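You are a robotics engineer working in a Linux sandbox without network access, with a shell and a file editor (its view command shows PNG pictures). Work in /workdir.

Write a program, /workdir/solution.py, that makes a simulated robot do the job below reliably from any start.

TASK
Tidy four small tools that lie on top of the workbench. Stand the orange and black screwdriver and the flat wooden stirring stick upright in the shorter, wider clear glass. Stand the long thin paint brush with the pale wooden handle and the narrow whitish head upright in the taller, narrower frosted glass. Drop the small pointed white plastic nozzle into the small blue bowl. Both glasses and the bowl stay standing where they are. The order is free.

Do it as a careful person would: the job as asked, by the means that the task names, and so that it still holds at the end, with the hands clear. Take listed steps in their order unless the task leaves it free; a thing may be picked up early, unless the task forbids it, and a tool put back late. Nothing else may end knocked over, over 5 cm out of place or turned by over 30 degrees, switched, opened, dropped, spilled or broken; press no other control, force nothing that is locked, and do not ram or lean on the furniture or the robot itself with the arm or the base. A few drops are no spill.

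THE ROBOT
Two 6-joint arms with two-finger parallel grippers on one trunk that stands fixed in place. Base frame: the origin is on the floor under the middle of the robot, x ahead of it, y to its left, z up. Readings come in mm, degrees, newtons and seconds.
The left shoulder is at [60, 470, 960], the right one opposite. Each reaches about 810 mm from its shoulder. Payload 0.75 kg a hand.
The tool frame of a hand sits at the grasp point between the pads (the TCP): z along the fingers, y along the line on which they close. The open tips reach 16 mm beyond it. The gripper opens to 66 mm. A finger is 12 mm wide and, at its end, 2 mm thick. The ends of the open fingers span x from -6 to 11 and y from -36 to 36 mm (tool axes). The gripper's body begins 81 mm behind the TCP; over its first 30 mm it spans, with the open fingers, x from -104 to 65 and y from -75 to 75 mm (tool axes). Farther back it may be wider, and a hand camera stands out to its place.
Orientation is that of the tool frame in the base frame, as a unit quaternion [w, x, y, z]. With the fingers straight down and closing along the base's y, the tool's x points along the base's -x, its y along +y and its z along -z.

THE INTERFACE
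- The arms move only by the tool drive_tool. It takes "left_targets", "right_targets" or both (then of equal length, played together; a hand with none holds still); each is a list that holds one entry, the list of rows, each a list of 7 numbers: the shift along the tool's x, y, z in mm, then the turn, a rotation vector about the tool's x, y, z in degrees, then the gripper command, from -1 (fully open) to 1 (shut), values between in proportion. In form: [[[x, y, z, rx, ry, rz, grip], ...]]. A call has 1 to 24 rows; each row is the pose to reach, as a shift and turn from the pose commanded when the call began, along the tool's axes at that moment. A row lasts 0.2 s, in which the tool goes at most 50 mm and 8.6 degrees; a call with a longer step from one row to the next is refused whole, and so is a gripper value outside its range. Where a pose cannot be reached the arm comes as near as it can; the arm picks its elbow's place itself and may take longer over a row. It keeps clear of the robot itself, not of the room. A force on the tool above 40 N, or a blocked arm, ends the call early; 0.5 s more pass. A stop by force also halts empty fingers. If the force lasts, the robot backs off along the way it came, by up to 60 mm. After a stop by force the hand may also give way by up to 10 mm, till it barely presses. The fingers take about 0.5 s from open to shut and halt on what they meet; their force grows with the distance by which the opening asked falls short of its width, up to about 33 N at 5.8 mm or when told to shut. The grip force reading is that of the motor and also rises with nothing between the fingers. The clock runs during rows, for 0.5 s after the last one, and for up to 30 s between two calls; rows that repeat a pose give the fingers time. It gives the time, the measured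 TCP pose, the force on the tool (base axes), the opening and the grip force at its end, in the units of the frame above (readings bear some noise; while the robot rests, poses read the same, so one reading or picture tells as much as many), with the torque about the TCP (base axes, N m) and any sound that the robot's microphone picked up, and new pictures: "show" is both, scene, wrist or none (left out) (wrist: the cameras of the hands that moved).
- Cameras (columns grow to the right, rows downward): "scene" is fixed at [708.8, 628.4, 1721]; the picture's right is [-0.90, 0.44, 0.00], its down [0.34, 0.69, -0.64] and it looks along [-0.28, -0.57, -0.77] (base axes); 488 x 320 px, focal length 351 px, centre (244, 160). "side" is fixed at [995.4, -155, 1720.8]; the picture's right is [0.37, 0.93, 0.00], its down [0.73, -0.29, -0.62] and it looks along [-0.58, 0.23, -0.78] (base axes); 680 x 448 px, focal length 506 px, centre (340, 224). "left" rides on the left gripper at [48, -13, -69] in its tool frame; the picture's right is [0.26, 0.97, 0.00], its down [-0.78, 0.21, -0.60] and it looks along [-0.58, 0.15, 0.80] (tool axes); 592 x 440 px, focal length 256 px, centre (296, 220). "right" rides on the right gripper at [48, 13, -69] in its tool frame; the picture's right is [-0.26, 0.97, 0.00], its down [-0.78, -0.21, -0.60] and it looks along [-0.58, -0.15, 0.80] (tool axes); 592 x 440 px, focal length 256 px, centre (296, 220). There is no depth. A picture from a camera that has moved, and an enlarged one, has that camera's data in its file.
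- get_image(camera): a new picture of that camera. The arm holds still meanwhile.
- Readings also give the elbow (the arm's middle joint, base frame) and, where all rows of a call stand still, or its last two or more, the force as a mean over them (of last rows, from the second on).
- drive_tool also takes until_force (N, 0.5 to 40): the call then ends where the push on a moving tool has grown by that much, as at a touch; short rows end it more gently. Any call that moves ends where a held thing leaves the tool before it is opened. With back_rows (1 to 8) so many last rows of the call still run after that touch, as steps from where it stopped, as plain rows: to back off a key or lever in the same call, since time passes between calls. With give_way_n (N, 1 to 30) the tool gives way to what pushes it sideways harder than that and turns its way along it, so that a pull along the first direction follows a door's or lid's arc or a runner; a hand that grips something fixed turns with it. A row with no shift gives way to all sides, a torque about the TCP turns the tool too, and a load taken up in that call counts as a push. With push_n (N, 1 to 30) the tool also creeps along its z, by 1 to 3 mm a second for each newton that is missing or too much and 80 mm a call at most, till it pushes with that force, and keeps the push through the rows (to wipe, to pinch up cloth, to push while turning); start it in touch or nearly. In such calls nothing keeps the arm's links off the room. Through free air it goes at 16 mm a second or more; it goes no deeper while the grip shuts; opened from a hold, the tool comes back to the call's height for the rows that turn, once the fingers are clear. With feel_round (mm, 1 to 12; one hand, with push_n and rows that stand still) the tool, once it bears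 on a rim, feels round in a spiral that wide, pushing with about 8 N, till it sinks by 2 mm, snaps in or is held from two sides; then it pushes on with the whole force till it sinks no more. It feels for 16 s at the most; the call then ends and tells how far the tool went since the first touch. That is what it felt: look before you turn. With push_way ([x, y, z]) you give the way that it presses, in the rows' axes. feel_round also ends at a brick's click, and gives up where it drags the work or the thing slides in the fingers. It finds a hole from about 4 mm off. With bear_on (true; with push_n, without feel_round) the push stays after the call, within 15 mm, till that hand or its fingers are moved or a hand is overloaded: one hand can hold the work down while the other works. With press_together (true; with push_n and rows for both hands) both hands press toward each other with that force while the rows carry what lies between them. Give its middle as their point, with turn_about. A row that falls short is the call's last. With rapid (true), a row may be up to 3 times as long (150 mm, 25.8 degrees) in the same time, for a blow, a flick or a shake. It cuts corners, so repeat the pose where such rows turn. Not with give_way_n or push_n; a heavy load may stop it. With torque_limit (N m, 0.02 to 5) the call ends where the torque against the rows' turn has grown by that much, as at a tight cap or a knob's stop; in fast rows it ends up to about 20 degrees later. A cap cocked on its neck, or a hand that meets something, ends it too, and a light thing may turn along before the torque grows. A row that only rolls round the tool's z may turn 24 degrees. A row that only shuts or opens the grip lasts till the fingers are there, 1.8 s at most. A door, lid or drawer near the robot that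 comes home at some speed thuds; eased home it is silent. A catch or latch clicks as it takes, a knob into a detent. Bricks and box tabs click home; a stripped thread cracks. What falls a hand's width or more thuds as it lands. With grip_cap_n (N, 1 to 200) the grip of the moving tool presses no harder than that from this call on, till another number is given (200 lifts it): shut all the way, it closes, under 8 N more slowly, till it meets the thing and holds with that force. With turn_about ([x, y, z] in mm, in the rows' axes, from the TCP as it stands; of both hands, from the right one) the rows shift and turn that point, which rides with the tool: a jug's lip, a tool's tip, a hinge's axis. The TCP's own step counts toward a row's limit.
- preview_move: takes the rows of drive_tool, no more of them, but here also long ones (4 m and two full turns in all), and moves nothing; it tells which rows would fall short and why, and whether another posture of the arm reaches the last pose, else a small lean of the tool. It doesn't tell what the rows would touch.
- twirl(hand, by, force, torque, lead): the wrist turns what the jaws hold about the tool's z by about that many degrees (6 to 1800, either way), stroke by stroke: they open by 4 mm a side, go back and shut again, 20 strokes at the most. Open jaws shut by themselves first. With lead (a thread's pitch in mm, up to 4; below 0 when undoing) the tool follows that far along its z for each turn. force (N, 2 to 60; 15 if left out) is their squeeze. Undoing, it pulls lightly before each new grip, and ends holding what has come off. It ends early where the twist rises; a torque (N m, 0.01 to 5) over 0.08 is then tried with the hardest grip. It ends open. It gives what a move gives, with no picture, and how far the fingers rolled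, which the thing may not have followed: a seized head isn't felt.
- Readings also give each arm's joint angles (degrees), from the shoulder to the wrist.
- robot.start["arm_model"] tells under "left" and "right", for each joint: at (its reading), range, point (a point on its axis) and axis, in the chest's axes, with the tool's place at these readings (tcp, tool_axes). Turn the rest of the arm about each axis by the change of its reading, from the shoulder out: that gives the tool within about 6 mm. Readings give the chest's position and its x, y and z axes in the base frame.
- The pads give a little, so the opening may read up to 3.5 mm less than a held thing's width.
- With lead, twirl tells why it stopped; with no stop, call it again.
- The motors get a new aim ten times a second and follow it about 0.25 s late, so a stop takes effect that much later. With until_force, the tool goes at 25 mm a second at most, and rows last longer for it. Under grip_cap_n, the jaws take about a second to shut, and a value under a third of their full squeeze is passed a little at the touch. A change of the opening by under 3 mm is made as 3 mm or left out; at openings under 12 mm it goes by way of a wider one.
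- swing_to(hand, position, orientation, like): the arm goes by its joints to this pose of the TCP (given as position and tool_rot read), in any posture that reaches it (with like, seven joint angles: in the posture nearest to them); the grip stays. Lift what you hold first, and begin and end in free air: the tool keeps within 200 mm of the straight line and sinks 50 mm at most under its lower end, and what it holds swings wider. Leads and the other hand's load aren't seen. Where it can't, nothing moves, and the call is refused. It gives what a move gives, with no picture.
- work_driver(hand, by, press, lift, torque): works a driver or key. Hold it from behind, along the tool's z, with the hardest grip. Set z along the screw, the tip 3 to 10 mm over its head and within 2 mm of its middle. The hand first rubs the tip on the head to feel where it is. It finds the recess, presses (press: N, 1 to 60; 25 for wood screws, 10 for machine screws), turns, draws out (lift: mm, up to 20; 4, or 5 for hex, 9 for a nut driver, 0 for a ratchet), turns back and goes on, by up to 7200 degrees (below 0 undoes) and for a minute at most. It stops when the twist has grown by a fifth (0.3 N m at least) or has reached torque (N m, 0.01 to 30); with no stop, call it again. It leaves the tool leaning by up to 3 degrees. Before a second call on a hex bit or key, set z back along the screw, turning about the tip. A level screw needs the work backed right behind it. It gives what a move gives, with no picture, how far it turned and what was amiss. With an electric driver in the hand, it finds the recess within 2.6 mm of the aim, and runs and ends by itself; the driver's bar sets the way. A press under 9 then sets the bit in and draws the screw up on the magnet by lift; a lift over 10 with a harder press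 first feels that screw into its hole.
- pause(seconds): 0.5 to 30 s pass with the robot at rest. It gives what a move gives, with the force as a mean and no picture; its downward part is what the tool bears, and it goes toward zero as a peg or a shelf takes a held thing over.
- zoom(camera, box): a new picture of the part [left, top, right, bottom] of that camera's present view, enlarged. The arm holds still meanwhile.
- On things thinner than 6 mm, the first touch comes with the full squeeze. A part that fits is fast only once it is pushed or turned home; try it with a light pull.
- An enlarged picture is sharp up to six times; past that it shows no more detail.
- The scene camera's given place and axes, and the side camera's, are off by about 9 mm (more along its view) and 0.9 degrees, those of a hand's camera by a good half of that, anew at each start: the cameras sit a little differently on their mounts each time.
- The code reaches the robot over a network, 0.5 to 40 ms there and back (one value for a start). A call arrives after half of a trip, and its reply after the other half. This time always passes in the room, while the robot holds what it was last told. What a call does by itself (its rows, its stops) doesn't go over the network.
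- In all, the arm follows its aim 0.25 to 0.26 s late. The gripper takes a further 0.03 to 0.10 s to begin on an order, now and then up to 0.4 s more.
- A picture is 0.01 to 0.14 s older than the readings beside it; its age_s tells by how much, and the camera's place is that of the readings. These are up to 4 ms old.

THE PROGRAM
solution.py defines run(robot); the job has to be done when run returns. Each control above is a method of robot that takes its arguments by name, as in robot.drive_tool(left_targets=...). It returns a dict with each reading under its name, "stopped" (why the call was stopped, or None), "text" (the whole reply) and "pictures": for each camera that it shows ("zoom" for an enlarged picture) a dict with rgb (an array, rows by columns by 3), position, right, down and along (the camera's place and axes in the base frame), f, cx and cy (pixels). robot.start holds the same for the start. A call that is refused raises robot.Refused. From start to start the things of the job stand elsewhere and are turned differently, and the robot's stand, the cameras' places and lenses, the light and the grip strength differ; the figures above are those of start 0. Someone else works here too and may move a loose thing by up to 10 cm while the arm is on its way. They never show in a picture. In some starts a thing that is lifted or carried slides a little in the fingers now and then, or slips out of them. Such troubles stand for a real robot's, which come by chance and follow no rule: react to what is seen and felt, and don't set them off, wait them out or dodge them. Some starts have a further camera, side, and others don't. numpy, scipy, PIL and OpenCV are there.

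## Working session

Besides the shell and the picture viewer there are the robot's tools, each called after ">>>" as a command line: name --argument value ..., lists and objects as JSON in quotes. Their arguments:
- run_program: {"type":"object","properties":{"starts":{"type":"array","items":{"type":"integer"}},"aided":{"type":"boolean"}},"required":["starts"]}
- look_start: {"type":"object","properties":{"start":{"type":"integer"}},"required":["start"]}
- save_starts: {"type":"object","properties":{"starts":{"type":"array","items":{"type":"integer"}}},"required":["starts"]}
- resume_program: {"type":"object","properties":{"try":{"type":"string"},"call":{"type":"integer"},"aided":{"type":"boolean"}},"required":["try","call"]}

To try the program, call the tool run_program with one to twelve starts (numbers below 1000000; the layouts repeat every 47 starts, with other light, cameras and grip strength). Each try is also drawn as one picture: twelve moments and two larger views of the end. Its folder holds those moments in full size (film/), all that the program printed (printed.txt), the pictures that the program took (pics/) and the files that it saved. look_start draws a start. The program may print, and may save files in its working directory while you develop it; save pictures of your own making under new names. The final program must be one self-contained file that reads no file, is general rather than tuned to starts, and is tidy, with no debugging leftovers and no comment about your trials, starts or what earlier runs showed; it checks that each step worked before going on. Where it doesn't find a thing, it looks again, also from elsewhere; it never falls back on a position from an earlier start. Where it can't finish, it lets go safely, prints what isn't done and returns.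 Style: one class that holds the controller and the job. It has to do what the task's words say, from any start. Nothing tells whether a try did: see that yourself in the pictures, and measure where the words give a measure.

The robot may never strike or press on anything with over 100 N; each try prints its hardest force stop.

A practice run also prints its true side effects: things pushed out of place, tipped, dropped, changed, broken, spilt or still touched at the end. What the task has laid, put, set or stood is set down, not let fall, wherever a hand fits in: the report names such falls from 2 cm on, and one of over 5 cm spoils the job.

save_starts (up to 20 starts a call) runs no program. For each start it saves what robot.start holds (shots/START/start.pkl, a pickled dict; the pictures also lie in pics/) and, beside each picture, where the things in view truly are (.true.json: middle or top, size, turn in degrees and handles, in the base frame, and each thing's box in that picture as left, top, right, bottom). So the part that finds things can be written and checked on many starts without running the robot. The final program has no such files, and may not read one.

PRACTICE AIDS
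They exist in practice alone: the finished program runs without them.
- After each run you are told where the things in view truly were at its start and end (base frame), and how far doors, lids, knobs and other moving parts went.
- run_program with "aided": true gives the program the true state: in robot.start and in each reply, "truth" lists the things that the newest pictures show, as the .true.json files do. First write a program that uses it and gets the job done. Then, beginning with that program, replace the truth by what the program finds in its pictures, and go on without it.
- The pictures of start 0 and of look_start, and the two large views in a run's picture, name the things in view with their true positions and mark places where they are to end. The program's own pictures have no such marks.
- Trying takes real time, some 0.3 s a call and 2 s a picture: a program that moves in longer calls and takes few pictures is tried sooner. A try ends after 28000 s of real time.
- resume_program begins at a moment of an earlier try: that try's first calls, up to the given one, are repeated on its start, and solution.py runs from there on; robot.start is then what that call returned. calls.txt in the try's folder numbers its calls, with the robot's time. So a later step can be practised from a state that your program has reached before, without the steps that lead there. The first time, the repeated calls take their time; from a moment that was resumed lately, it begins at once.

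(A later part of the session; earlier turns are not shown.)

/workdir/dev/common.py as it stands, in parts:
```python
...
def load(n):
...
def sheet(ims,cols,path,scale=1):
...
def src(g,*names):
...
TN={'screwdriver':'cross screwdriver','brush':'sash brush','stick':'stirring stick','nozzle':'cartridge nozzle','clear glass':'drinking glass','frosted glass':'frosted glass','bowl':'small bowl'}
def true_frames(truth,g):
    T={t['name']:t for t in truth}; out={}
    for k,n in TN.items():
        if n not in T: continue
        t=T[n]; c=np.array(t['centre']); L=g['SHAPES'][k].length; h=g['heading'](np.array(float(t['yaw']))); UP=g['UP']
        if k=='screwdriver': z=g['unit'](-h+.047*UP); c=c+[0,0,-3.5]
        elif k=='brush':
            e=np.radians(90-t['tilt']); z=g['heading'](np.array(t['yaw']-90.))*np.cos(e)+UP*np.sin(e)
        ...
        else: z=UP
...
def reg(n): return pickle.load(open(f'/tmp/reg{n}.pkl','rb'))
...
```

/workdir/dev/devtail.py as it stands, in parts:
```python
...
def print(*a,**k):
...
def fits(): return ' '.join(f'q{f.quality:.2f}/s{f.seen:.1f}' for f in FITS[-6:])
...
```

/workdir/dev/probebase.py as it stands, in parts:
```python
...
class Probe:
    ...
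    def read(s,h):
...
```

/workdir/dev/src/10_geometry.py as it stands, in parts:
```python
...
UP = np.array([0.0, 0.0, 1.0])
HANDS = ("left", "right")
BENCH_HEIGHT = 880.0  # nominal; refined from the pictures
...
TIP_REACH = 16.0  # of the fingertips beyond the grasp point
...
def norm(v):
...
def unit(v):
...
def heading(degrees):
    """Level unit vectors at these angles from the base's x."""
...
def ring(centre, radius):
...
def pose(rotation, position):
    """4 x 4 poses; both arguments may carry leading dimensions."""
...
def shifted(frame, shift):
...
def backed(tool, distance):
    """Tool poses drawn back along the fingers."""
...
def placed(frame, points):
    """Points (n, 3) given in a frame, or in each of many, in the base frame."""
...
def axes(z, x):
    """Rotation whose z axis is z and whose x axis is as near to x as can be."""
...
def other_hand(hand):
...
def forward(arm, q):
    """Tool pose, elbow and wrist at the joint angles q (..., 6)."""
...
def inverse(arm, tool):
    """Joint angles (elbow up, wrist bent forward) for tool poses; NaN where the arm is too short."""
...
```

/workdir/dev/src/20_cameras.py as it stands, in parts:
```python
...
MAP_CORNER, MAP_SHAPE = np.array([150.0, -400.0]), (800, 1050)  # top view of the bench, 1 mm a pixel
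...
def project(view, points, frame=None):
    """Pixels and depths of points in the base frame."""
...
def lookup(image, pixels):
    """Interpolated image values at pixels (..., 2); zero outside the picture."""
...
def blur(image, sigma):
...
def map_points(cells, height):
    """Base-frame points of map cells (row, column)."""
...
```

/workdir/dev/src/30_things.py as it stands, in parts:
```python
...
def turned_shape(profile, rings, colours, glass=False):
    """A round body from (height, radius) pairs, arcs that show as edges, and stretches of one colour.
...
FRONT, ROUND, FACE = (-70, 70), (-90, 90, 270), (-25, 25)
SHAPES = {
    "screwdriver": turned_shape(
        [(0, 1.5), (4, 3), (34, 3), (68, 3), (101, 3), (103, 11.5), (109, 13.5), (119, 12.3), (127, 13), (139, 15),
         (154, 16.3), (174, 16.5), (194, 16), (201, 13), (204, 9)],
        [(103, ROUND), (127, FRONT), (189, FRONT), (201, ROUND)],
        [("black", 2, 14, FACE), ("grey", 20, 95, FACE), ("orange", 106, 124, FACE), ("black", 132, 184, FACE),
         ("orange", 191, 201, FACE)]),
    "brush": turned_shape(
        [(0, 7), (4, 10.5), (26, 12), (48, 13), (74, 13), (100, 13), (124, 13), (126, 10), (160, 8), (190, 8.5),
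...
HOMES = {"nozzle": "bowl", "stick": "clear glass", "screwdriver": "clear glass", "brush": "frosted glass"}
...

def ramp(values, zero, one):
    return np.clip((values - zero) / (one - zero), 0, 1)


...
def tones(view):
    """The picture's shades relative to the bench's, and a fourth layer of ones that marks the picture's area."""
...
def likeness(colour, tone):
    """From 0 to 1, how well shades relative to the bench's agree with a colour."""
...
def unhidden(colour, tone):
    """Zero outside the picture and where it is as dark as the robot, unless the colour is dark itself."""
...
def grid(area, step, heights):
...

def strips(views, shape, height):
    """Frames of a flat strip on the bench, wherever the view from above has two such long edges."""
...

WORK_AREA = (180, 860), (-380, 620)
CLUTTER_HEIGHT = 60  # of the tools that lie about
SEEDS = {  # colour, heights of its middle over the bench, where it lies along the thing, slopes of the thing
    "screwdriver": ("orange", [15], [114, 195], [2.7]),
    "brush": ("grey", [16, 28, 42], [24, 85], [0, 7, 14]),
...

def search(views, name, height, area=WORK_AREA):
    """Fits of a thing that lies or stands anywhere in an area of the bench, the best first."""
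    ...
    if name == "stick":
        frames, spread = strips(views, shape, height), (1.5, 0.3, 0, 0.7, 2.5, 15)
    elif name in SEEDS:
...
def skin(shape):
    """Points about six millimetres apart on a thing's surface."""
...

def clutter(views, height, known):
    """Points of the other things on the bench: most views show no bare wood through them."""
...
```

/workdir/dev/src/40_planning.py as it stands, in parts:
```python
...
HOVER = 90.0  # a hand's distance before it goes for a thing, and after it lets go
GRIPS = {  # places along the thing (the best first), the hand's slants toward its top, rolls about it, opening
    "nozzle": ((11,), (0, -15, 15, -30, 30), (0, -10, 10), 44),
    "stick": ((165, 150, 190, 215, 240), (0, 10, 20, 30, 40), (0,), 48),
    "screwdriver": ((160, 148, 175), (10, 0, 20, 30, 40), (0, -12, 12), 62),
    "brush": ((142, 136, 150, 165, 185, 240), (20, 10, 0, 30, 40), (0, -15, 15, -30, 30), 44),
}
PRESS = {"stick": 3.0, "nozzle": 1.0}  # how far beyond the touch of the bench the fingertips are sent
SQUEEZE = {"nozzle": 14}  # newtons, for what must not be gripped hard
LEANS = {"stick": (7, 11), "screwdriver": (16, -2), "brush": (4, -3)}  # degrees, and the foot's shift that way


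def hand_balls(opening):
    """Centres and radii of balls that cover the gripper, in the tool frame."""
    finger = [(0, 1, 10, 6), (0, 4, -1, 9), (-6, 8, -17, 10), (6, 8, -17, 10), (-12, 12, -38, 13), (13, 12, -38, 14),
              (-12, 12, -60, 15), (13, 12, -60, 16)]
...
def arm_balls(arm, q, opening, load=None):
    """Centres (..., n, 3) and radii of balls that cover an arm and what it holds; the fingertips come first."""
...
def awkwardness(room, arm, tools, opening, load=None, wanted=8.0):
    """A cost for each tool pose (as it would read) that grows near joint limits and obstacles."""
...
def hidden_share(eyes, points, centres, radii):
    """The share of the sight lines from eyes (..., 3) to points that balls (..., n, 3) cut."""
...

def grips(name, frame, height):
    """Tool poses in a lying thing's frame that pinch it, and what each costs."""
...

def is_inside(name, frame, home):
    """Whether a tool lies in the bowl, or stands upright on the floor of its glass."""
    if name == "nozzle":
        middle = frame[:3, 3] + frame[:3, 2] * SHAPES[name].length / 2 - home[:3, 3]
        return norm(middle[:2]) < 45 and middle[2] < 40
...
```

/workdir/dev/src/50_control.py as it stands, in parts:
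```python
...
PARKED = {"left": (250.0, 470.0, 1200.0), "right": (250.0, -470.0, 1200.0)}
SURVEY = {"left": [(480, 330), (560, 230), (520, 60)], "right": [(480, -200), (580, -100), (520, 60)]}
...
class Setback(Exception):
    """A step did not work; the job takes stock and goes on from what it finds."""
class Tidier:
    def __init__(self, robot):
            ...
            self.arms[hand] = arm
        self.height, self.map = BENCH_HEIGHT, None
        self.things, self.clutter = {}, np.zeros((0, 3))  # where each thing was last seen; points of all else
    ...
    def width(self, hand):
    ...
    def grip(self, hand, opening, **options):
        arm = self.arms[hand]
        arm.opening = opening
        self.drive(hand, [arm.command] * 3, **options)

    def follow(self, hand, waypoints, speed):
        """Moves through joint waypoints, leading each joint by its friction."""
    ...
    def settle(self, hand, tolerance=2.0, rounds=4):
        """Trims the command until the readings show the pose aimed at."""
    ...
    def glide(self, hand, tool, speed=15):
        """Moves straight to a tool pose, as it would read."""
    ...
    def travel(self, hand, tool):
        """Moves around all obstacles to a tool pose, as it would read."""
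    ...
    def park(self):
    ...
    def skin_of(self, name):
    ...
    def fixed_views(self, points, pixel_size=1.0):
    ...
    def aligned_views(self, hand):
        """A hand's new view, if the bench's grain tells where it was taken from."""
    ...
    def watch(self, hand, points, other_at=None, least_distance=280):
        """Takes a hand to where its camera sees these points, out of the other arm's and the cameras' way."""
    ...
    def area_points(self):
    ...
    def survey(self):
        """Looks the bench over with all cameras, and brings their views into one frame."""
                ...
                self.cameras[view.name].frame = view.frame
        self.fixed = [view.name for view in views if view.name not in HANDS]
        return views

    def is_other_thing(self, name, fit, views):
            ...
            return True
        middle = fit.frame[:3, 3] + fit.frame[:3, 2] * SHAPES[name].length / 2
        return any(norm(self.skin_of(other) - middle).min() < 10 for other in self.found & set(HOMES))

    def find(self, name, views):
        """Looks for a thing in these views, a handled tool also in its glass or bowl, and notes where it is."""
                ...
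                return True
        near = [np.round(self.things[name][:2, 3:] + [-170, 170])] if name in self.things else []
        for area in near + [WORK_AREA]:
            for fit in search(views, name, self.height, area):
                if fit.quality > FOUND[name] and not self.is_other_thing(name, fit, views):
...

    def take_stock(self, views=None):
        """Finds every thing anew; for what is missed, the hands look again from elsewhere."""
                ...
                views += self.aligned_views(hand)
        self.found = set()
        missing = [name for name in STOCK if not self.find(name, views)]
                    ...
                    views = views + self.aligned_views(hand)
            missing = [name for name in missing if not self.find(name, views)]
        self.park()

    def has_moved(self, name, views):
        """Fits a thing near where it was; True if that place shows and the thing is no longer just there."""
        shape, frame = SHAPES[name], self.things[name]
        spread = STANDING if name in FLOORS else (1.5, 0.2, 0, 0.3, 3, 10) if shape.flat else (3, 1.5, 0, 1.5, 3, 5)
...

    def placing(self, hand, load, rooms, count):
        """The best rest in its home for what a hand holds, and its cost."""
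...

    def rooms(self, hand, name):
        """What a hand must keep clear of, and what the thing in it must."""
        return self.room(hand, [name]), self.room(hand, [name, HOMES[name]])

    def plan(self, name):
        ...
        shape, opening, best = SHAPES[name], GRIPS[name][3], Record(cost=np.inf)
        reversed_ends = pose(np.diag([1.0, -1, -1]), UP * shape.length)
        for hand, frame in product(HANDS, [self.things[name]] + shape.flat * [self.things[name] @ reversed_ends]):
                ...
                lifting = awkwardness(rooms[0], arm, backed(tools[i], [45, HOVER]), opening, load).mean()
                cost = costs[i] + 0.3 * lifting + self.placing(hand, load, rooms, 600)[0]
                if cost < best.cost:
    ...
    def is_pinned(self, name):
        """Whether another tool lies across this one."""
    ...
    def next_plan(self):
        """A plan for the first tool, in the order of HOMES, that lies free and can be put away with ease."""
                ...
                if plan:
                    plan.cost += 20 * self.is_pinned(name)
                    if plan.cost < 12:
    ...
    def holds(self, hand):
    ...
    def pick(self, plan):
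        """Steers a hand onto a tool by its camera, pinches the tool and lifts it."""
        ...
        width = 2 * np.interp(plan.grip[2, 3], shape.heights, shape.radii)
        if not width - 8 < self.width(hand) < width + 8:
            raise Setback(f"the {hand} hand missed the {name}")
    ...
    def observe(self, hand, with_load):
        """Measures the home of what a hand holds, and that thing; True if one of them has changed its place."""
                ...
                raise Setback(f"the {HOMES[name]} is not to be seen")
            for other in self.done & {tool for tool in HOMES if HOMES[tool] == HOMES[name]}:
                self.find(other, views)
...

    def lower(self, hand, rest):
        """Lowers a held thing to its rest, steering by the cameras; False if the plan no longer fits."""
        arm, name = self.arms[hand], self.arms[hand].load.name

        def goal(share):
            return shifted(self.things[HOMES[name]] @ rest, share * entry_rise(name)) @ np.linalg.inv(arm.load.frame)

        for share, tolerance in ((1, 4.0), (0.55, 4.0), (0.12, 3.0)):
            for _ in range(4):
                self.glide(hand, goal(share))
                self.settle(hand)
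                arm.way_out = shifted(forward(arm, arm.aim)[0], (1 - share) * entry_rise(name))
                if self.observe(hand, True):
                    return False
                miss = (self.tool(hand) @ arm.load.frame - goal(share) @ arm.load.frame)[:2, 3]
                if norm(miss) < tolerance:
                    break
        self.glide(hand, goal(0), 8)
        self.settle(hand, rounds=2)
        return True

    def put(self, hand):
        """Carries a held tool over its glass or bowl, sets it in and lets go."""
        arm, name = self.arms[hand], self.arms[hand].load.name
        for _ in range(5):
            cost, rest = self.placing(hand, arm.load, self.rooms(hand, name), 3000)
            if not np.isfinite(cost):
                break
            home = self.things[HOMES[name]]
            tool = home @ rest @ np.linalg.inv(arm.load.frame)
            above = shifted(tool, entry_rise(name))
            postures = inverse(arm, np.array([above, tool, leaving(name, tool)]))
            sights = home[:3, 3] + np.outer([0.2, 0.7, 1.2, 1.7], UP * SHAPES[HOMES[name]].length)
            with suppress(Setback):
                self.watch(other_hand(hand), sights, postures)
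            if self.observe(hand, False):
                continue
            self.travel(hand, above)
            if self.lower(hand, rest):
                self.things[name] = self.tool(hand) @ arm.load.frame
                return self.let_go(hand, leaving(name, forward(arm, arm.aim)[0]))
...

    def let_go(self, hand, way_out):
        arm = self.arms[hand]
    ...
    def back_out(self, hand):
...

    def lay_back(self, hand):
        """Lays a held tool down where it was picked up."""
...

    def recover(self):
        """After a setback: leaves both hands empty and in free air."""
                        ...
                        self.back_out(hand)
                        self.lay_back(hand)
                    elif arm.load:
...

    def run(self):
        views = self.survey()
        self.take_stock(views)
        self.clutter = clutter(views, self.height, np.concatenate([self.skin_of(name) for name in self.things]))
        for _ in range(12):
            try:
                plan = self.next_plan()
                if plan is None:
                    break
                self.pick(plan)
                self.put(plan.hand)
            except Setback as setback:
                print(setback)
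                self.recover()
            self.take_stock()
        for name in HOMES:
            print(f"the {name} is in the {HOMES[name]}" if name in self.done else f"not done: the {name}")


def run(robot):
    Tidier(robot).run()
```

View /workdir/dev/a.png

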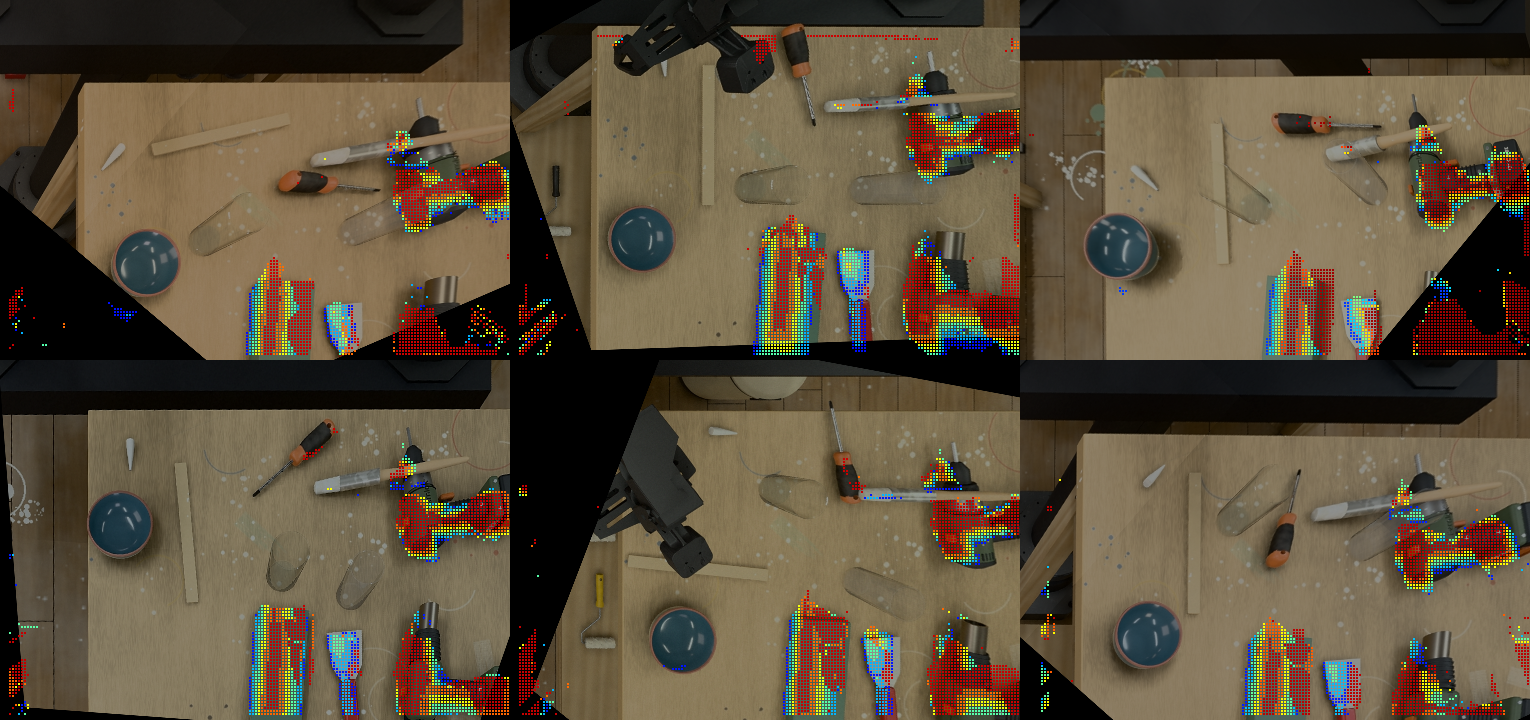

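```bash
cd /workdir/dev; cat t_det.py; python -c "
from common import *
R=reg(1); print(R.keys())"
```

```text
import sys,time
from common import *
src(globals(),'10','20','30'); g=globals()
out=pickle.load(open('/tmp/truthfit.pkl','rb'))
names=sys.argv[2].split(',') if sys.argv[2]!='all' else SHAPES
def err(k,F,T):
    L=SHAPES[k].length; a=placed(F,np.array([[0,0,0],[0,0,L]])); b=placed(T,np.array([[0,0,0],[0,0,L]]))
    e=norm(a-b).max()
    return min(e,norm(a[::-1]-b).max()) if k=='stick' else e
for mode in sys.argv[1].split(','):
  res={k:[] for k in names}
  for n in range(1,13):
    R=reg(n); views={'all':R['fixed']+R['hand'],'fixed':R['fixed'],'noside':[v for v in R['fixed'] if v.name=='scene']+R['hand'],'scene':[v for v in R['fixed'] if v.name=='scene']}[mode]
    for k in names:
        fits=search(views,k,R['H']); e=[err(k,f.frame,out[n][k]) for f in fits]
        bad=[f.quality for f,x in zip(fits,e) if x>25]
        res[k].append('%2.0f %2.0f/%2.0f'%(min(e[0],99),100*fits[0].quality,100*max(bad+[0])) if fits else 'none')
  print(mode)
  for k in names: print('%-6s'%k[:6],' | '.join(res[k]),flush=True)
dict_keys(['fixed', 'hand', 'big', 'H', 'truth', 'start'])
```

```bash
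cd /workdir/dev; cat > t_bench.py <<'E'
from common import *
src(globals())
ims=[]
for n in range(1,13):
    R=reg(n); views=R['fixed']+R['hand']; h=R['H']
    if n%2: views=[v for v in views if v.name!='side']
    cells=grid(((100,1000),(-500,700)),4,[h]).reshape(300,225,3)
    bare=np.zeros(cells.shape[:2]); seen=bare.copy()
    for v in views:
        px,d=project(v,cells); tone=lookup(tones(v),px); shown=unhidden('wood' if v.name in HANDS else 'black',tone)*(d>20)
        bare+=shown*likeness('wood',tone)*ramp(tone[...,0],-0.45,-0.25); seen+=shown
    ims.append((255*bare/(seen+.01)).astype(np.uint8).T); 
sheet(ims,4,'a.png',1.2)
E
python t_bench.py
```

```text
(no output)
```

View /workdir/dev/a.png

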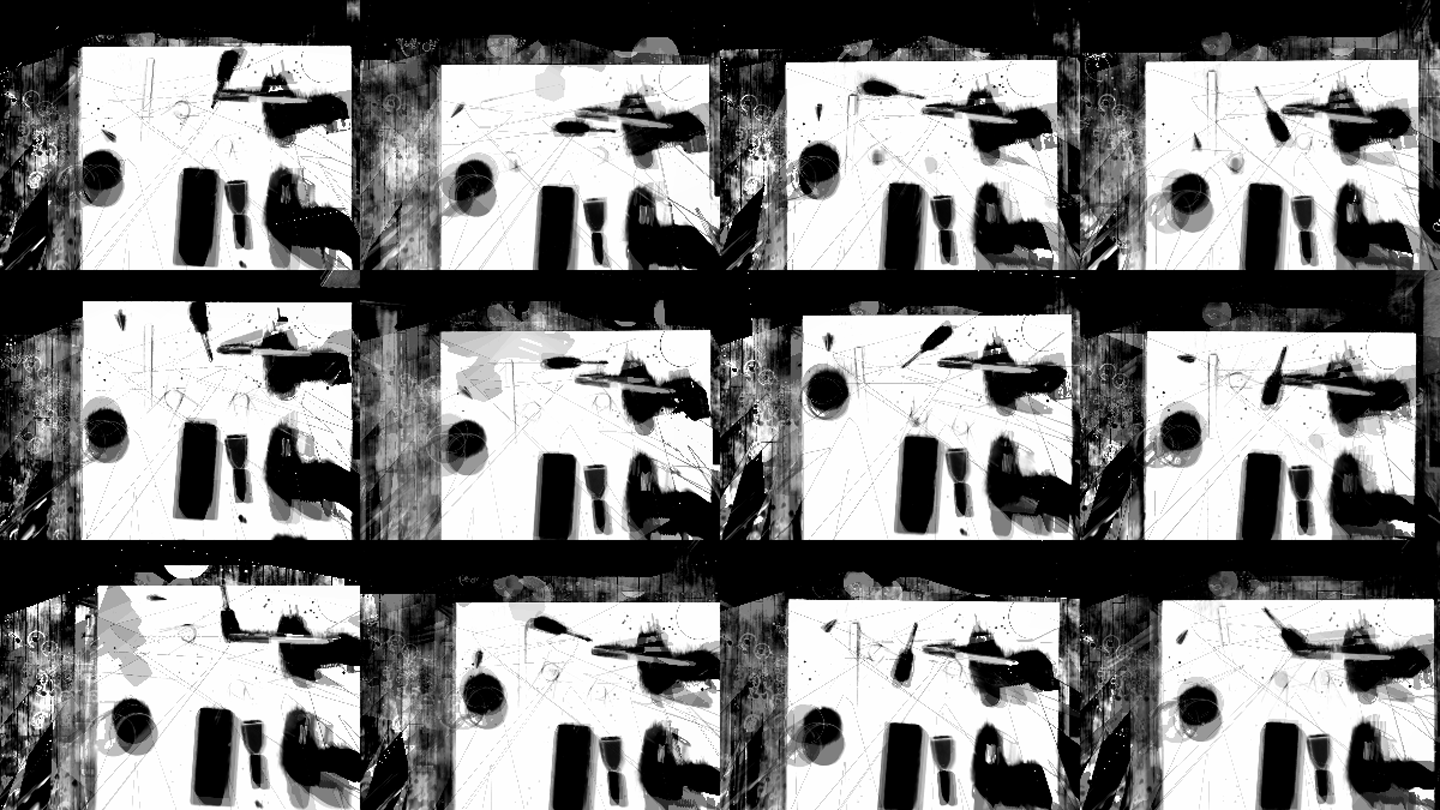

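```bash
cd /workdir/dev; cp -r src src_v1; python - <<'E'
import re
def sub(path,old,new,count=1):
    s=open(path).read(); assert s.count(old)>=1,(path,old); open(path,'w').write(s.replace(old,new) if count==0 else s.replace(old,new,count))
def between(path,a,b,new):
    s=open(path).read(); i=s.index(a); j=s.index(b,i) if b else len(s); open(path,'w').write(s[:i]+new+s[j:])
P='src/30_things.py'
between(P,'    "screwdriver": turned_shape(','    "brush": turned_shape(','''    "screwdriver": turned_shape(
        [(0, 9), (3, 13), (10, 16), (30, 16.5), (50, 16.3), (65, 15), (77, 13), (85, 12.3), (95, 13.5), (101, 11.5),
         (103, 3), (136, 3), (170, 3), (200, 3), (204, 1.5)],
        [(3, ROUND), (15, FRONT), (77, FRONT), (101, ROUND)],
        [("orange", 3, 13, FACE), ("black", 20, 72, FACE), ("orange", 80, 98, FACE), ("grey", 109, 184, FACE),
         ("black", 190, 202, FACE)]),
''')
between(P,'HOMES = ','\n\ndef ramp','''HOMES = {"nozzle": "bowl", "screwdriver": "clear glass", "stick": "clear glass", "brush": "frosted glass"}
FLOORS = {"bowl": 8.0, "clear glass": 15.0, "frosted glass": 9.0}  # inside, over the bench
WALL = 3.0  # of a glass
''')
sub(P,'"screwdriver": ("orange", [15], [114, 195], [2.7]),','"screwdriver": ("orange", [15], [9, 90], [-2.7]),')
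between(P,'def strips(','WORK_AREA = ','''def within(area, points, margin=0):
    return np.all((points[..., :2] > area[:, 0] + margin) & (points[..., :2] < area[:, 1] - margin), -1)


def strips(views, shape, height, area):
    """Frames of a flat strip on the bench, wherever the view from above has two such long edges."""
    side, size = 600, 2  # a square of cells, two millimetres each
    middle = map_points(np.array(MAP_SHAPE) / 2, height + shape.thickness)
    cells = middle + size * (np.dstack([*np.mgrid[:side, :side], np.zeros((side, side))]) - [side / 2, side / 2, 0])
    total = np.zeros((side, side, 4), np.float32)
    for view in views:
        pixels, depth = project(view, cells)
        tone = lookup(tones(view), pixels)
        weight = cv2.erode(likeness("wood", tone) * tone[..., 3], np.ones((3, 3))) / (1 + (depth / view.f) ** 2)
        total += tone * blur(weight.astype(np.float32), 1.5)[..., None] * (weight > 0)[..., None]
    layers = np.float32([total[..., 0] / (total[..., 3] + 1e-6), within(area, cells, 2 * shape.radii[0])])
    frames, scores, offset = [], [], round(shape.radii[0] / size)
    for yaw in np.arange(0, 180, 1.5):
        matrix = cv2.getRotationMatrix2D((side / 2, side / 2), -yaw, 1)
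        light, allowed = (cv2.warpAffine(layer, matrix, (side, side)) for layer in layers)
        step = cv2.Sobel(light, -1, 1, 0, ksize=1)
        steady = cv2.blur(step, (1, 17)) ** 2 / (cv2.blur(step * step, (1, 17)) + 0.04 ** 2)
        both = np.sqrt(np.roll(steady, offset, 1) * np.roll(steady, -offset, 1))
        score = cv2.blur(both, (1, round(shape.length / size))) * allowed
        for _ in range(3):
            row, column = np.unravel_index(np.argmax(score), score.shape)
            y, x = size * (cv2.invertAffineTransform(matrix) @ [column, row, 1] - side / 2)
            centre = middle + [x, y, -shape.thickness / 2]
            frames.append(pose(axes(heading(yaw), UP), centre - heading(yaw) * shape.length / 2))
            scores.append(score[row, column])
            score[:, max(column - offset, 0):column + offset] = 0
    return np.array(frames)[np.argsort(scores)[-60:]]


''')
sub(P,'WORK_AREA = (180, 860), (-380, 620)\n','WORK_AREA = np.array([[160.0, 860], [-380, 700]])\n')
sub(P,'def search(views, name, height, area=WORK_AREA):','def search(views, name, height, area):')
sub(P,'strips(views, shape, height), (1.5','strips(views, shape, height, area), (1.5')
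between(P,'def clutter(',None,'''def wood_votes(views, points, darkest):
    """In how many views each point lies before bare wood, and in how many before something else."""
    bare, covered = np.zeros((2,) + points.shape[:-1])
    for view in views:
        tone = lookup(tones(view), project(view, points)[0])
        shown = unhidden("wood" if view.name in HANDS else "black", tone)
        wood = likeness("wood", tone) * ramp(tone[..., 0], darkest, 0.6 * darkest)
        bare, covered = bare + shown * wood, covered + shown * (1 - wood)
    return bare, covered


def bench_area(views, height):
    """The ranges of x and y that the bench's top takes up within the work area."""
    xs, ys = (np.arange(low, high, 4) for low, high in WORK_AREA)
    bare, covered = wood_votes(views, grid(WORK_AREA, 4, [height]).reshape(len(ys), len(xs), 3), -0.45)
    share = bare / (bare + covered + 0.01)
    along_x, along_y = (np.cumsum(np.percentile(share, 70, axis) - 0.85) for axis in (0, 1))
    return np.array([[xs[np.argmin(along_x[:60])], xs[-1]], [ys[np.argmin(along_y[:60])], ys[-1]]])


def clutter(views, height, area, known):
    """Points of the other things on the bench: most views show no bare wood through them."""
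    levels = np.arange(20, CLUTTER_HEIGHT + 1, 10)
    cells = grid(area, 6, height + levels).reshape(len(np.arange(*area[1], 6)), -1, len(levels), 3)
    bare, covered = wood_votes(views, cells, -0.9)
    solid = (covered > 2 * bare + 0.5) & (cKDTree(known).query(cells)[0] > 12) & within(area, cells, 15)
    solid = cv2.morphologyEx(np.cumprod(solid, 2).astype(np.uint8), cv2.MORPH_OPEN, np.ones((3, 3)))
    return cells[solid > 0]
''')

P='src/40_planning.py'
between(P,'GRIPS = {','\n\ndef hand_balls','''GRIPS = {  # places along the thing (the best first), the hand's slants toward its top, rolls about it, opening
    "nozzle": ((11,), (0, -15, 15, -30, 30, -45, 45), (0, -10, 10, -20, 20), 40),
    "stick": ((175, 155, 195, 220, 245), (10, 0, 20, 30, 40), (0,), 48),
    "screwdriver": ((121, 133), (20, 10, 0, 30, 40), (0, -12, 12, -24, 24), 36),
    "brush": ((142, 136, 150, 165, 185, 240), (20, 10, 0, 30, 40), (0, -15, 15, -30, 30), 44),
}
PRESS = {"stick": 3.0, "nozzle": 1.0}  # how far beyond the touch of the bench the fingertips are sent
SQUEEZE = {"nozzle": 14}  # newtons, for what must not be gripped hard
LEANS = {  # ranges of a thing's lean in its glass (degrees) and of its foot's shift the same way
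    "screwdriver": ((1, 4), (5, 7)), "stick": ((-2, 9), (0, 20)), "brush": ((3, 5), (-4, -2))}
''')
between(P,'def grips(','def is_inside','''def fingertips(opening):
    return np.array([(x, y, TIP_REACH) for x in (-6, 6) for y in (-opening / 2, opening / 2)])


def grips(name, frame, height):
    """Tool poses in a lying thing's frame that pinch it, and what each costs."""
    places, slants, rolls, opening = GRIPS[name]
    place, slant, roll, side = (a.ravel() for a in np.meshgrid(places, slants, rolls, (1, -1)))
    fingers = -heading(roll) * np.cos(np.radians(slant))[:, None] - UP * np.sin(np.radians(slant))[:, None]
    grip = pose(axes(fingers, side[:, None] * UP), place[:, None] * UP)
    spare = {"stick": 0, "nozzle": 1, "screwdriver": 2}.get(name, 4)
    sunk = height + spare - placed(frame @ grip, fingertips(opening))[..., 2].min(1)
    back = np.maximum(sunk / -(frame @ grip)[:, 2, 2], 0)
    grip, body = backed(grip, back), hand_balls(opening)[16:]
    cost = ((place - places[0]) / 60) ** 2 + ((slant - slants[0]) / 40) ** 2 + (roll / 30) ** 2
    if name != "stick":
        cost += (np.maximum(back - 9, 0) / 3) ** 2
    touching = cKDTree(skin(SHAPES[name])).query(placed(grip, body[:, :3]))[0] < body[:, 3]
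    return grip, np.where(touching.any(1), np.inf, cost)


def beside(name, frame, points):
    """How far points lie outside a round thing's side."""
    local = placed(np.linalg.inv(frame), points)
    return norm(local[..., :2]) - np.interp(local[..., 2], SHAPES[name].heights, SHAPES[name].radii)


def rests(name, random, sharing):
    """Frames, relative to its glass or bowl, in which a thing may be let go, and what each costs.

    sharing gives the frames of the tools that are in there already."""
    shape, home, count = SHAPES[name], HOMES[name], 5000
    way, spin = heading(random.uniform(0, 360, count)), random.normal(size=(count, 3))
    if name == "nozzle":
        slope, over = random.uniform(-1.5, 1.5, count), random.uniform(4, 22, count)
        axis, aside = unit(way + np.outer(slope, UP)), random.normal(0, 9, (count, 3)) * [1, 1, 0]
        lowest = np.minimum(-shape.radii[0], shape.length * axis[:, 2] - shape.radii[-1])
        frames = pose(axes(axis, spin), aside - 22 * axis * [1, 1, 0] + np.outer(FLOORS[home] + over - lowest, UP))
        return frames, (slope / 1.2) ** 2 + (over / 14) ** 2 + (norm(aside) / 25) ** 2
    lean, shift = (random.uniform(*limits, (count, 1)) for limits in LEANS[name])
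    across = way * random.choice([-1, 1], (count, 1)) + 0.25 * spin if shape.flat else spin
    frames = pose(axes(UP + way * np.tan(np.radians(lean)), across), UP * (FLOORS[home] + 1) + way * shift)
    cost = np.zeros(count)
    if name == "screwdriver":  # it leaves the robot's side of the glass to the stick
        cost += 1 - way[:, 0]
    if shape.flat:
        edges = placed(frames, np.array([(x, y, z) for x in (-2.5, 2.5) for y in (-12, 0, 12) for z in (0, 40, 80)]))
        cost += (np.maximum(beside(home, np.eye(4), edges).max(1) + WALL + 7, 0) / 3.5) ** 2
        for other, frame in sharing.items():
            cost += np.square(np.maximum(7 - beside(other, frame, edges), 0) / 5).reshape(count, -1, 3).max(1).mean(1)
    best = np.argsort(cost)[:600 if shape.flat else 2000]
    return frames[best], cost[best]


def raised(name, frames, share=1.0):
    """A thing's frames on the way from its rest (share 0) to where it is clear above its glass or bowl (1)."""
    rise = share * (SHAPES[HOMES[name]].length - FLOORS[HOMES[name]] + 38)
    return shifted(frames, rise * (UP if name == "nozzle" else frames[..., :3, 2]))


def leaving(name, tools):
    """Where a hand goes when it has let go: up out of the bowl, or back from an upright thing."""
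    return raised(name, tools) if name == "nozzle" else backed(tools, HOVER)


''')

P='src/50_control.py'
sub(P,'self.height, self.map = BENCH_HEIGHT, None','self.height, self.area, self.map = BENCH_HEIGHT, WORK_AREA, None')
sub(P,'''        self.fixed = [view.name for view in views if view.name not in HANDS]
''','''        self.fixed = [view.name for view in views if view.name not in HANDS]
        self.area = bench_area(views, self.height)
''')
sub(P,'''        near = [np.round(self.things[name][:2, 3:] + [-170, 170])] if name in self.things else []
        for area in near + [WORK_AREA]:
''','''        areas = [self.area]
        if name in self.things:
            near = middle_of(name, self.things[name])[:2, None] + [-200, 200]
            areas.insert(0, np.clip(near, self.area[:, :1], self.area[:, 1:]))
        for area in areas:
''')
sub(P,'''        middle = fit.frame[:3, 3] + fit.frame[:3, 2] * SHAPES[name].length / 2
        return any(''','''        middle = middle_of(name, fit.frame)
        if name == "nozzle" and np.any(norm(self.clutter[:, :2] - middle[:2]) < 10):
            return True
        return any(''')
between(P,'    def placing(','    def rooms(','''    def rests_of(self, name):
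        """Frames in which a tool may be let go in its glass or bowl, and what each costs."""
        home = shifted(np.eye(4), self.things[HOMES[name]][:3, 3])
        sharing = {other: np.linalg.inv(home) @ self.things[other] for other in self.inside(HOMES[name])}
        frames, cost = rests(name, self.random, sharing)
        tops = placed(frames, UP[None] * SHAPES[name].length)[:, 0, :2] + home[:2, 3]
        for other in set(self.things) - self.done - {name, HOMES[name], "bowl", "nozzle"}:
            cost += (50 / (cKDTree(self.skin_of(other)[:, :2]).query(tops)[0] + 30)) ** 2
        return home @ frames, cost

    def inside(self, home):
        return [name for name in self.done if HOMES[name] == home]

    def placing(self, hand, load, rooms, rests):
        """The cost of the best of these rests for what a hand holds, and that rest."""
        arm, name, opening = self.arms[hand], load.name, GRIPS[load.name][3]
        frames, to_tool = rests[0], np.linalg.inv(load.frame)
        tools, above = frames @ to_tool, raised(name, frames) @ to_tool
        cost = rests[1] + awkwardness(rooms[0], arm, tools, opening)
        for room, poses, carried in ((rooms[0], above, load), (rooms[0], (tools + above) / 2, None),
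                                     (rooms[1], (tools + above) / 2, load), (rooms[0], leaving(name, tools), None)):
            left = np.argsort(cost)[:300]
            extra = np.full(len(cost), np.inf)
            extra[left] = 0.5 * awkwardness(room, arm, poses[left], opening, carried, wanted=12)
            cost = cost + extra
        left = np.argsort(cost)[:40]
        frames, cost, q = frames[left], cost[left], np.nan_to_num(inverse(arm, above[left]))
        lower_end = self.things[HOMES[name]][:3, 3] + np.outer([0.5, 1, 1.4], UP * SHAPES[HOMES[name]].length)
        for camera in self.fixed:
            cost += 0.7 * hidden_share(self.cameras[camera].frame[:3, 3], lower_end, *arm_balls(arm, q, opening))
        return cost.min(), frames[np.argmin(cost)]

''')
sub(P,'self.room(hand, [name, HOMES[name]])','self.room(hand, [name, HOMES[name], *self.inside(HOMES[name])])')
sub(P,'''        reversed_ends = pose(''','''        rests, reversed_ends = self.rests_of(name), pose(''')
sub(P,'self.placing(hand, load, rooms, 600)[0]','self.placing(hand, load, rooms, rests)[0]')
sub(P,'plan.cost += 20 * self.is_pinned(name)','''plan.cost += 40 * self.is_pinned(name) + 60 * (name == "stick" and "screwdriver" not in self.done)''')
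sub(P,'if not width - 8 < self.width(hand) < width + 8:','if not max(width - 8, 1.5) < self.width(hand) < width + 6:')
sub(P,'for other in self.done & {tool for tool in HOMES if HOMES[tool] == HOMES[name]}:','for other in self.inside(HOMES[name]):')
between(P,'    def lower(','    def let_go(','''    def lower(self, hand, rest):
        """Lowers a held thing to its rest, steering by the cameras; False if the plan no longer fits."""
        arm, name = self.arms[hand], self.arms[hand].load.name
        rest = np.linalg.inv(self.things[HOMES[name]]) @ rest

        def goal(share):
            return raised(name, self.things[HOMES[name]] @ rest, share) @ np.linalg.inv(arm.load.frame)

        for share, tolerance in ((1, 3.0), (0.55, 4.0), (0.12, 3.0)):
            for _ in range(4):
                self.glide(hand, goal(share))
                self.settle(hand)
                arm.way_out = goal(1)
                if self.observe(hand, True):
                    return False
                if norm(((self.tool(hand) - goal(share)) @ arm.load.frame)[:2, 3]) < tolerance:
                    break
        self.glide(hand, goal(0), 8)
        self.settle(hand, rounds=2)
        return True

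    def put(self, hand):
        """Carries a held tool over its glass or bowl, sets it in and lets go."""
        arm, name = self.arms[hand], self.arms[hand].load.name
        for _ in range(5):
            cost, rest = self.placing(hand, arm.load, self.rooms(hand, name), self.rests_of(name))
            if not np.isfinite(cost):
                break
            above, tool = np.array([raised(name, rest), rest]) @ np.linalg.inv(arm.load.frame)
            postures = inverse(arm, np.array([above, tool, leaving(name, tool)]))
            sights = self.things[HOMES[name]][:3, 3] + np.outer([0.2, 0.7, 1.2, 1.7], UP * SHAPES[HOMES[name]].length)
            with suppress(Setback):
                self.watch(other_hand(hand), sights, postures)
            if self.observe(hand, False):
                continue
            self.travel(hand, above)
            if self.lower(hand, rest):
                return self.let_go(hand, leaving(name, forward(arm, arm.aim)[0]))
            self.back_out(hand)
        raise Setback(f"the {hand} hand finds no way to put the {name} away")

''')
sub(P,'''        arm = self.arms[hand]
        name, arm.load, arm.way_out = arm.load.name, None, way_out
''','''        arm = self.arms[hand]
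        if self.holds(hand):
            self.things[arm.load.name] = self.tool(hand) @ arm.load.frame
        name, arm.load, arm.way_out = arm.load.name, None, way_out
''')
between(P,'    def lay_back(','    def recover(','''    def lay_down(self, hand):
        """Lays a held tool on a free part of the bench, as flat as the grip allows."""
        arm, room, count = self.arms[hand], self.room(hand), 8000
        name, opening = arm.load.name, GRIPS[arm.load.name][3]
        spots = self.random.uniform(self.area[:, 0] + 80, [620, 300], (count, 2))
        tools = pose(axes(self.random.normal(0, 0.4, (count, 3)) - UP, self.random.normal(size=(count, 3))),
                     np.column_stack([spots, np.zeros(count)]))
        points = np.vstack([placed(arm.load.frame, skin(SHAPES[name])[::5]), fingertips(opening)])
        tools[:, 2, 3] = self.height + 2 - placed(tools, points)[..., 2].min(1)
        middles = middle_of(name, tools @ arm.load.frame)
        cost = ((middles[:, 2] - self.height) / 10) ** 2 + np.where(within(self.area, middles, 90), 0, np.inf)
        cost += awkwardness(room, arm, tools, opening) + awkwardness(room, arm, backed(tools, HOVER), opening, arm.load)
        cost += awkwardness(room, arm, shifted(tools, 25 * UP), opening, arm.load, wanted=25)
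        if not np.isfinite(cost.min()):
            raise Setback(f"the {hand} hand finds no place for the {name}")
        tool = tools[np.argmin(cost)]
        self.travel(hand, backed(tool, HOVER))
        self.glide(hand, tool, 10)
        self.let_go(hand, backed(tool, HOVER))

''')
sub(P,'self.lay_back(hand)','self.lay_down(hand)')
between(P,'    def run(self):','\n\ndef run(robot)','''    def run(self):
        idle = 0
        for _ in range(14):
            try:
                self.take_stock()
                plan = self.next_plan()
                idle = 0 if plan else idle + 1
                if len(self.done) == len(HOMES) or idle > 2:
                    break
                if plan:
                    self.pick(plan)
                    self.put(plan.hand)
            except (Setback, self.robot.Refused) as setback:
                print(setback)
                self.recover()
        with suppress(Setback):
            self.park()
        for name in HOMES:
            print(f"the {name} is in the {HOMES[name]}" if name in self.done else f"not done: the {name}")
''')
between(P,'    def take_stock(','        self.found = set()','''    def overview(self):
        """Views of the whole bench from the fixed cameras and from both hands."""
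        self.park()
        views = self.fixed_views(self.area_points())
        for hand in HANDS:
            self.watch(hand, ring(np.array([*SURVEY[hand][1], self.height + 40]), 100), least_distance=380)
            views += self.aligned_views(hand)
        return views

    def take_stock(self):
        """Finds every thing anew; for what is missed, the hands look again from elsewhere."""
        first = self.map is None
        views = self.survey() if first else self.overview()
''')
sub(P,'''            missing = [name for name in missing if not self.find(name, views)]
        self.park()
''','''            missing = [name for name in missing if not self.find(name, views)]
        if first:
            known = np.concatenate([np.zeros((1, 3))] + [self.skin_of(name) for name in self.things])
            self.clutter = clutter(views, self.height, self.area, known)
        self.park()
''')
P='src/30_things.py'
sub(P,'def ramp(','''def middle_of(name, frames):
    return frames[..., :3, 3] + frames[..., :3, 2] * SHAPES[name].length / 2


def ramp(''')
P='src/40_planning.py'
sub(P,'middle = frame[:3, 3] + frame[:3, 2] * SHAPES[name].length / 2 - home[:3, 3]','middle = middle_of(name, frame) - home[:3, 3]')
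sub('common.py',"z=g['unit'](-h+.047*UP)","z=g['unit'](h-.047*UP)")
E
python - <<'E'
import pickle,numpy as np
o=pickle.load(open('/tmp/truthfit.pkl','rb'))
M=np.diag([1.,-1,-1,1]); M[2,3]=204
for n in o: o[n]['screwdriver']=o[n]['screwdriver']@M
pickle.dump(o,open('/tmp/truthfit.pkl','wb'))
E
sed -i "s/fits=search(views,k,R\['H'\])/fits=search(views,k,R['H'],A)/; s/^    for k in names:$/    A=bench_area(R['fixed']+R['hand'],R['H'])\n    for k in names:/" t_det.py
cat > t_plan.py <<'E'
import sys,time
from common import *
src(globals())
class R:
    def __init__(s,st): s.start=st
for n in eval(sys.argv[1]):
    st,tr=load(n); T=Tidier(R(st))
    T.things=true_frames(tr.values(),globals()); T.found=set(T.things); out=''
    if len(T.things)<7: print(n,'missing',set(TN)-set(T.things)); continue
    if 1<=n<=12:
        G=reg(n); v=G['fixed']+G['hand']; T.area=bench_area(v,G['H']); T.things=pickle.load(open('/tmp/truthfit.pkl','rb'))[n]; T.height=G['H']
        T.clutter=clutter(v,G['H'],T.area,np.concatenate([T.skin_of(k) for k in T.things])); out=str(T.area[:,0])
    for h in HANDS: T.arms[h].aim=inverse(T.arms[h],pose(axes(-UP,-heading(0.0)),PARKED[h]))
    t=time.time()
    while True:
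        p=T.next_plan()
        if not p: break
        L=Record(name=p.name,frame=np.linalg.inv(p.grip)); c,rest=T.placing(p.hand,L,T.rooms(p.hand,p.name),T.rests_of(p.name))
        out+=f' | {p.name[:5]} {p.hand[0]} {p.cost:4.1f}/{c:4.1f} @{p.grip[2,3]:3.0f} s{np.degrees(np.arcsin(-p.grip[2,2])):3.0f} r{np.degrees(np.arctan2(p.grip[1,2],-p.grip[0,2])):3.0f}'
        T.things[p.name]=rest; T.done.add(p.name)
    print(n,out,'MISSING '+str(set(HOMES)-T.done) if len(T.done)<4 else '','%.0fs'%(time.time()-t),flush=True)
E
export OMP_NUM_THREADS=1; (python t_plan.py 'range(0,18)' > /tmp/p1.txt 2>&1 & python t_plan.py 'range(18,36)' > /tmp/p2.txt 2>&1; wait); cat /tmp/p1.txt /tmp/p2.txt
```

```text
0  | nozzl r  1.7/ 1.9 @ 11 s  0 r -0 | screw l  2.3/ 0.9 @121 s  0 r 12 | stick r  1.6/ 1.2 @180 s 20 r -0 | brush l  0.4/ 0.3 @150 s 20 r -0  2s
1 [ 252. -232.] | brush l  0.6/ 0.4 @142 s 20 r -0 | screw l  0.7/ 0.5 @122 s 10 r -0 | stick l  0.8/ 0.5 @180 s 20 r -0 | nozzl r 31.2/13.3 @ 15 s 15 r-10  10s
2 [ 312. -232.] | screw l  7.5/ 0.9 @121 s  0 r 12 | nozzl r 10.4/15.0 @  8 s-15 r  0 | stick l  1.0/ 0.7 @178 s 10 r -0 | brush l  0.5/ 0.3 @142 s 20 r -0  6s
3 [ 300. -280.] | nozzl r 11.8/30.0 @ 11 s  0 r 10 | screw l  1.0/ 0.9 @123 s 10 r -0 | stick r  1.4/ 1.0 @201 s 20 r -0 | brush l  0.6/ 0.4 @142 s 20 r -0  5s
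4 [ 300. -284.] | screw l  1.6/ 1.1 @133 s  0 r -0 | stick r  1.1/ 1.0 @177 s 10 r -0 | nozzl r 11.2/ inf @ 15 s 15 r 10 | brush l  0.5/ 0.3 @142 s 20 r -0  5s
5 [ 204. -228.] | screw l  0.7/ 0.6 @124 s 20 r -0 | nozzl r  8.8/35.9 @  8 s-15 r  0 | stick l  0.9/ 0.6 @180 s 20 r -0 | brush l  0.5/ 0.3 @142 s 10 r -0  9s
6 [ 300. -232.] | screw l  1.2/ 0.7 @123 s 10 r -0 | nozzl r  8.4/38.1 @  8 s-15 r  0 | stick l  1.7/ 0.7 @203 s 30 r -0 | brush l  0.6/ 0.3 @142 s 30 r -0  6s
7 [ 248. -228.] | nozzl r  8.4/ 9.8 @ 11 s  0 r-10 | screw l  0.7/ 0.5 @134 s 10 r -0 | stick l  1.9/ 0.7 @206 s 40 r -0 | brush l  0.6/ 0.4 @136 s 20 r -0  9s
8 [ 300. -284.] | nozzl r  9.1/ 8.1 @ 11 s  0 r 10 | screw l  0.8/ 0.6 @136 s 20 r -0 | stick r  1.8/ 0.6 @228 s 30 r -0 | brush l  0.5/ 0.3 @142 s 20 r -0  6s
9 [ 252. -176.] | nozzl r 11.6/ inf @  8 s-15 r 10 | brush l  0.6/ 0.4 @142 s 20 r -0 | screw l  0.4/ 0.3 @124 s 20 r -0 | stick r  1.9/ 0.9 @202 s 30 r -0  7s
10 [ 304. -184.] | screw l  0.7/ 0.6 @124 s 20 r -0 | nozzl r 10.4/56.8 @  8 s-15 r  0 | stick l  0.9/ 0.5 @200 s 20 r -0 | brush l  0.5/ 0.3 @142 s 20 r -0  8s
11 [ 296. -276.] | nozzl r  9.6/10.1 @  7 s-15 r 10 | screw l  0.9/ 0.6 @136 s 20 r -0 | stick r  1.8/ 0.7 @228 s 30 r -0 | brush l  0.9/ 0.2 @150 s 30 r 15  4s
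12 [ 296. -232.] | brush l  0.6/ 0.5 @142 s 20 r -0 | screw l  0.5/ 0.4 @124 s 20 r -0 | stick l  1.3/ 0.5 @203 s 30 r -0 | nozzl r 12.0/15.3 @  7 s-15 r 10  11s
13  | nozzl r  1.4/ 1.7 @ 11 s  0 r -0 | screw l  1.0/ 0.8 @122 s 10 r -0 | stick l  2.1/ 1.6 @203 s 30 r -0 | brush l  0.3/ 0.3 @150 s 20 r -0  3s
14  | nozzl r  2.6/ 2.3 @ 11 s  0 r -0 | screw l  0.7/ 0.6 @124 s 20 r -0 | stick l  1.4/ 0.6 @203 s 30 r -0 | brush l  0.3/ 0.2 @150 s 20 r -0  3s
15  | nozzl r  2.6/ 1.9 @ 14 s 15 r -0 | screw l  1.0/ 0.9 @122 s 10 r -0 | stick r  1.5/ 1.2 @178 s 10 r -0 | brush l  0.5/ 0.2 @150 s 30 r -0  3s
16  | nozzl r  1.7/ 1.4 @ 11 s  0 r -0 | screw l  1.6/ 0.6 @140 s 40 r -0 | stick l  1.1/ 0.5 @203 s 30 r -0 | brush l  0.3/ 0.2 @150 s 20 r -0  3s
17  | nozzl r  3.2/ 2.5 @ 11 s  0 r -0 | screw l  6.5/ 0.9 @121 s  0 r-24 | stick r  1.1/ 0.6 @180 s 20 r -0 | brush l  0.4/ 0.3 @150 s 20 r -0  3s
18  | nozzl r  1.4/ 1.8 @ 11 s  0 r -0 | screw l  2.6/ 0.8 @121 s  0 r-12 | stick l  0.8/ 0.6 @180 s 20 r -0 | brush l  0.4/ 0.4 @150 s 20 r -0  4s
19  | nozzl r  1.5/ 1.3 @ 11 s  0 r -0 | brush l  0.4/ 0.3 @150 s 20 r -0 | screw l  0.6/ 0.4 @124 s 20 r -0 | stick r  0.8/ 0.6 @180 s 20 r -0  4s
20  | nozzl r  2.5/ 2.4 @ 11 s  0 r -0 | brush l  0.4/ 0.4 @150 s 20 r -0 | screw l  0.8/ 0.5 @122 s 10 r -0 | stick r  1.0/ 0.6 @180 s 20 r -0  5s
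21  | nozzl r  2.4/ 2.4 @ 11 s  0 r -0 | brush l  0.5/ 0.4 @150 s 20 r -0 | stick r 60.5/ 0.4 @178 s 10 r -0 MISSING {'screwdriver'} 4s
22  | nozzl r  1.6/ 1.8 @ 11 s  0 r -0 | brush l  1.3/ 0.4 @185 s 10 r -0 | screw l  1.3/ 0.9 @121 s  0 r -0 | stick r  1.2/ 0.8 @180 s 20 r -0  2s
23  | nozzl r  1.3/ 1.4 @ 11 s  0 r -0 | screw l  6.8/ 0.6 @121 s  0 r 24 | stick l  1.0/ 0.6 @183 s 30 r -0 | brush l  0.3/ 0.2 @150 s 20 r -0  3s
24  | nozzl r  2.3/ 1.9 @ 11 s  0 r -0 | screw l  0.7/ 0.5 @124 s 20 r -0 | stick r  0.9/ 0.6 @175 s  0 r -0 | brush l  0.3/ 0.2 @150 s 20 r -0  4s
25  | nozzl r  2.1/ 1.8 @ 11 s  0 r -0 | screw l  2.4/ 0.9 @121 s  0 r 12 | stick l  1.6/ 0.4 @228 s 30 r -0 | brush l  0.4/ 0.3 @150 s 10 r -0  3s
26  | nozzl r  1.3/ 1.2 @ 11 s  0 r -0 | screw l  1.1/ 0.6 @135 s 10 r -0 | stick l  2.5/ 0.5 @253 s 30 r -0 | brush l  0.3/ 0.2 @150 s 20 r -0  3s
27  | nozzl r  1.2/ 1.7 @ 11 s  0 r -0 | screw l  0.7/ 0.6 @124 s 20 r -0 | stick l  1.1/ 0.5 @203 s 30 r -0 | brush l  0.3/ 0.2 @150 s 20 r -0  4s
28  | nozzl r  1.1/ 1.3 @ 11 s  0 r -0 | screw l  0.6/ 0.5 @124 s 20 r -0 | stick l  0.8/ 0.6 @180 s 20 r -0 | brush l  0.3/ 0.2 @150 s 20 r -0  4s
29  | nozzl r  2.6/ 2.3 @ 11 s  0 r -0 | brush l  0.5/ 0.4 @150 s 20 r -0 | screw l  0.9/ 0.5 @133 s  0 r -0 | stick r  0.6/ 0.5 @178 s 10 r -0  4s
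30  | nozzl r  1.8/ 2.1 @ 11 s  0 r -0 | screw l  6.0/ 0.7 @121 s  0 r 24 | stick r  1.5/ 0.7 @203 s 30 r -0 | brush l  0.3/ 0.2 @150 s 20 r -0  2s
31  | nozzl r  1.3/ 1.4 @ 11 s  0 r -0 | screw l  0.9/ 0.8 @124 s 20 r -0 | stick l  1.6/ 0.9 @203 s 30 r -0 | brush l  0.4/ 0.3 @150 s 20 r -0  3s
32  | nozzl r  3.1/ 3.1 @ 11 s  0 r -0 | screw l  1.3/ 0.6 @136 s 20 r -0 | stick l  1.1/ 0.6 @203 s 30 r -0 | brush l  0.4/ 0.2 @150 s 20 r -0  3s
33  | nozzl r  1.3/ 1.3 @ 11 s  0 r -0 | brush l  0.6/ 0.5 @150 s 20 r -0 | screw l  1.0/ 0.5 @122 s 10 r -0 | stick r  0.5/ 0.5 @178 s 10 r -0  4s
34  | nozzl r  1.7/ 1.7 @ 11 s  0 r -0 | screw l  0.9/ 0.6 @124 s 20 r -0 | stick l  1.6/ 0.5 @228 s 30 r -0 | brush l  0.3/ 0.2 @150 s 20 r -0  3s
35  | nozzl r  2.7/ 2.1 @ 14 s 15 r -0 | screw l  0.8/ 0.6 @122 s 10 r -0 | stick l  1.2/ 0.9 @183 s 30 r -0 | brush l  0.3/ 0.2 @150 s 20 r -0  3s
```

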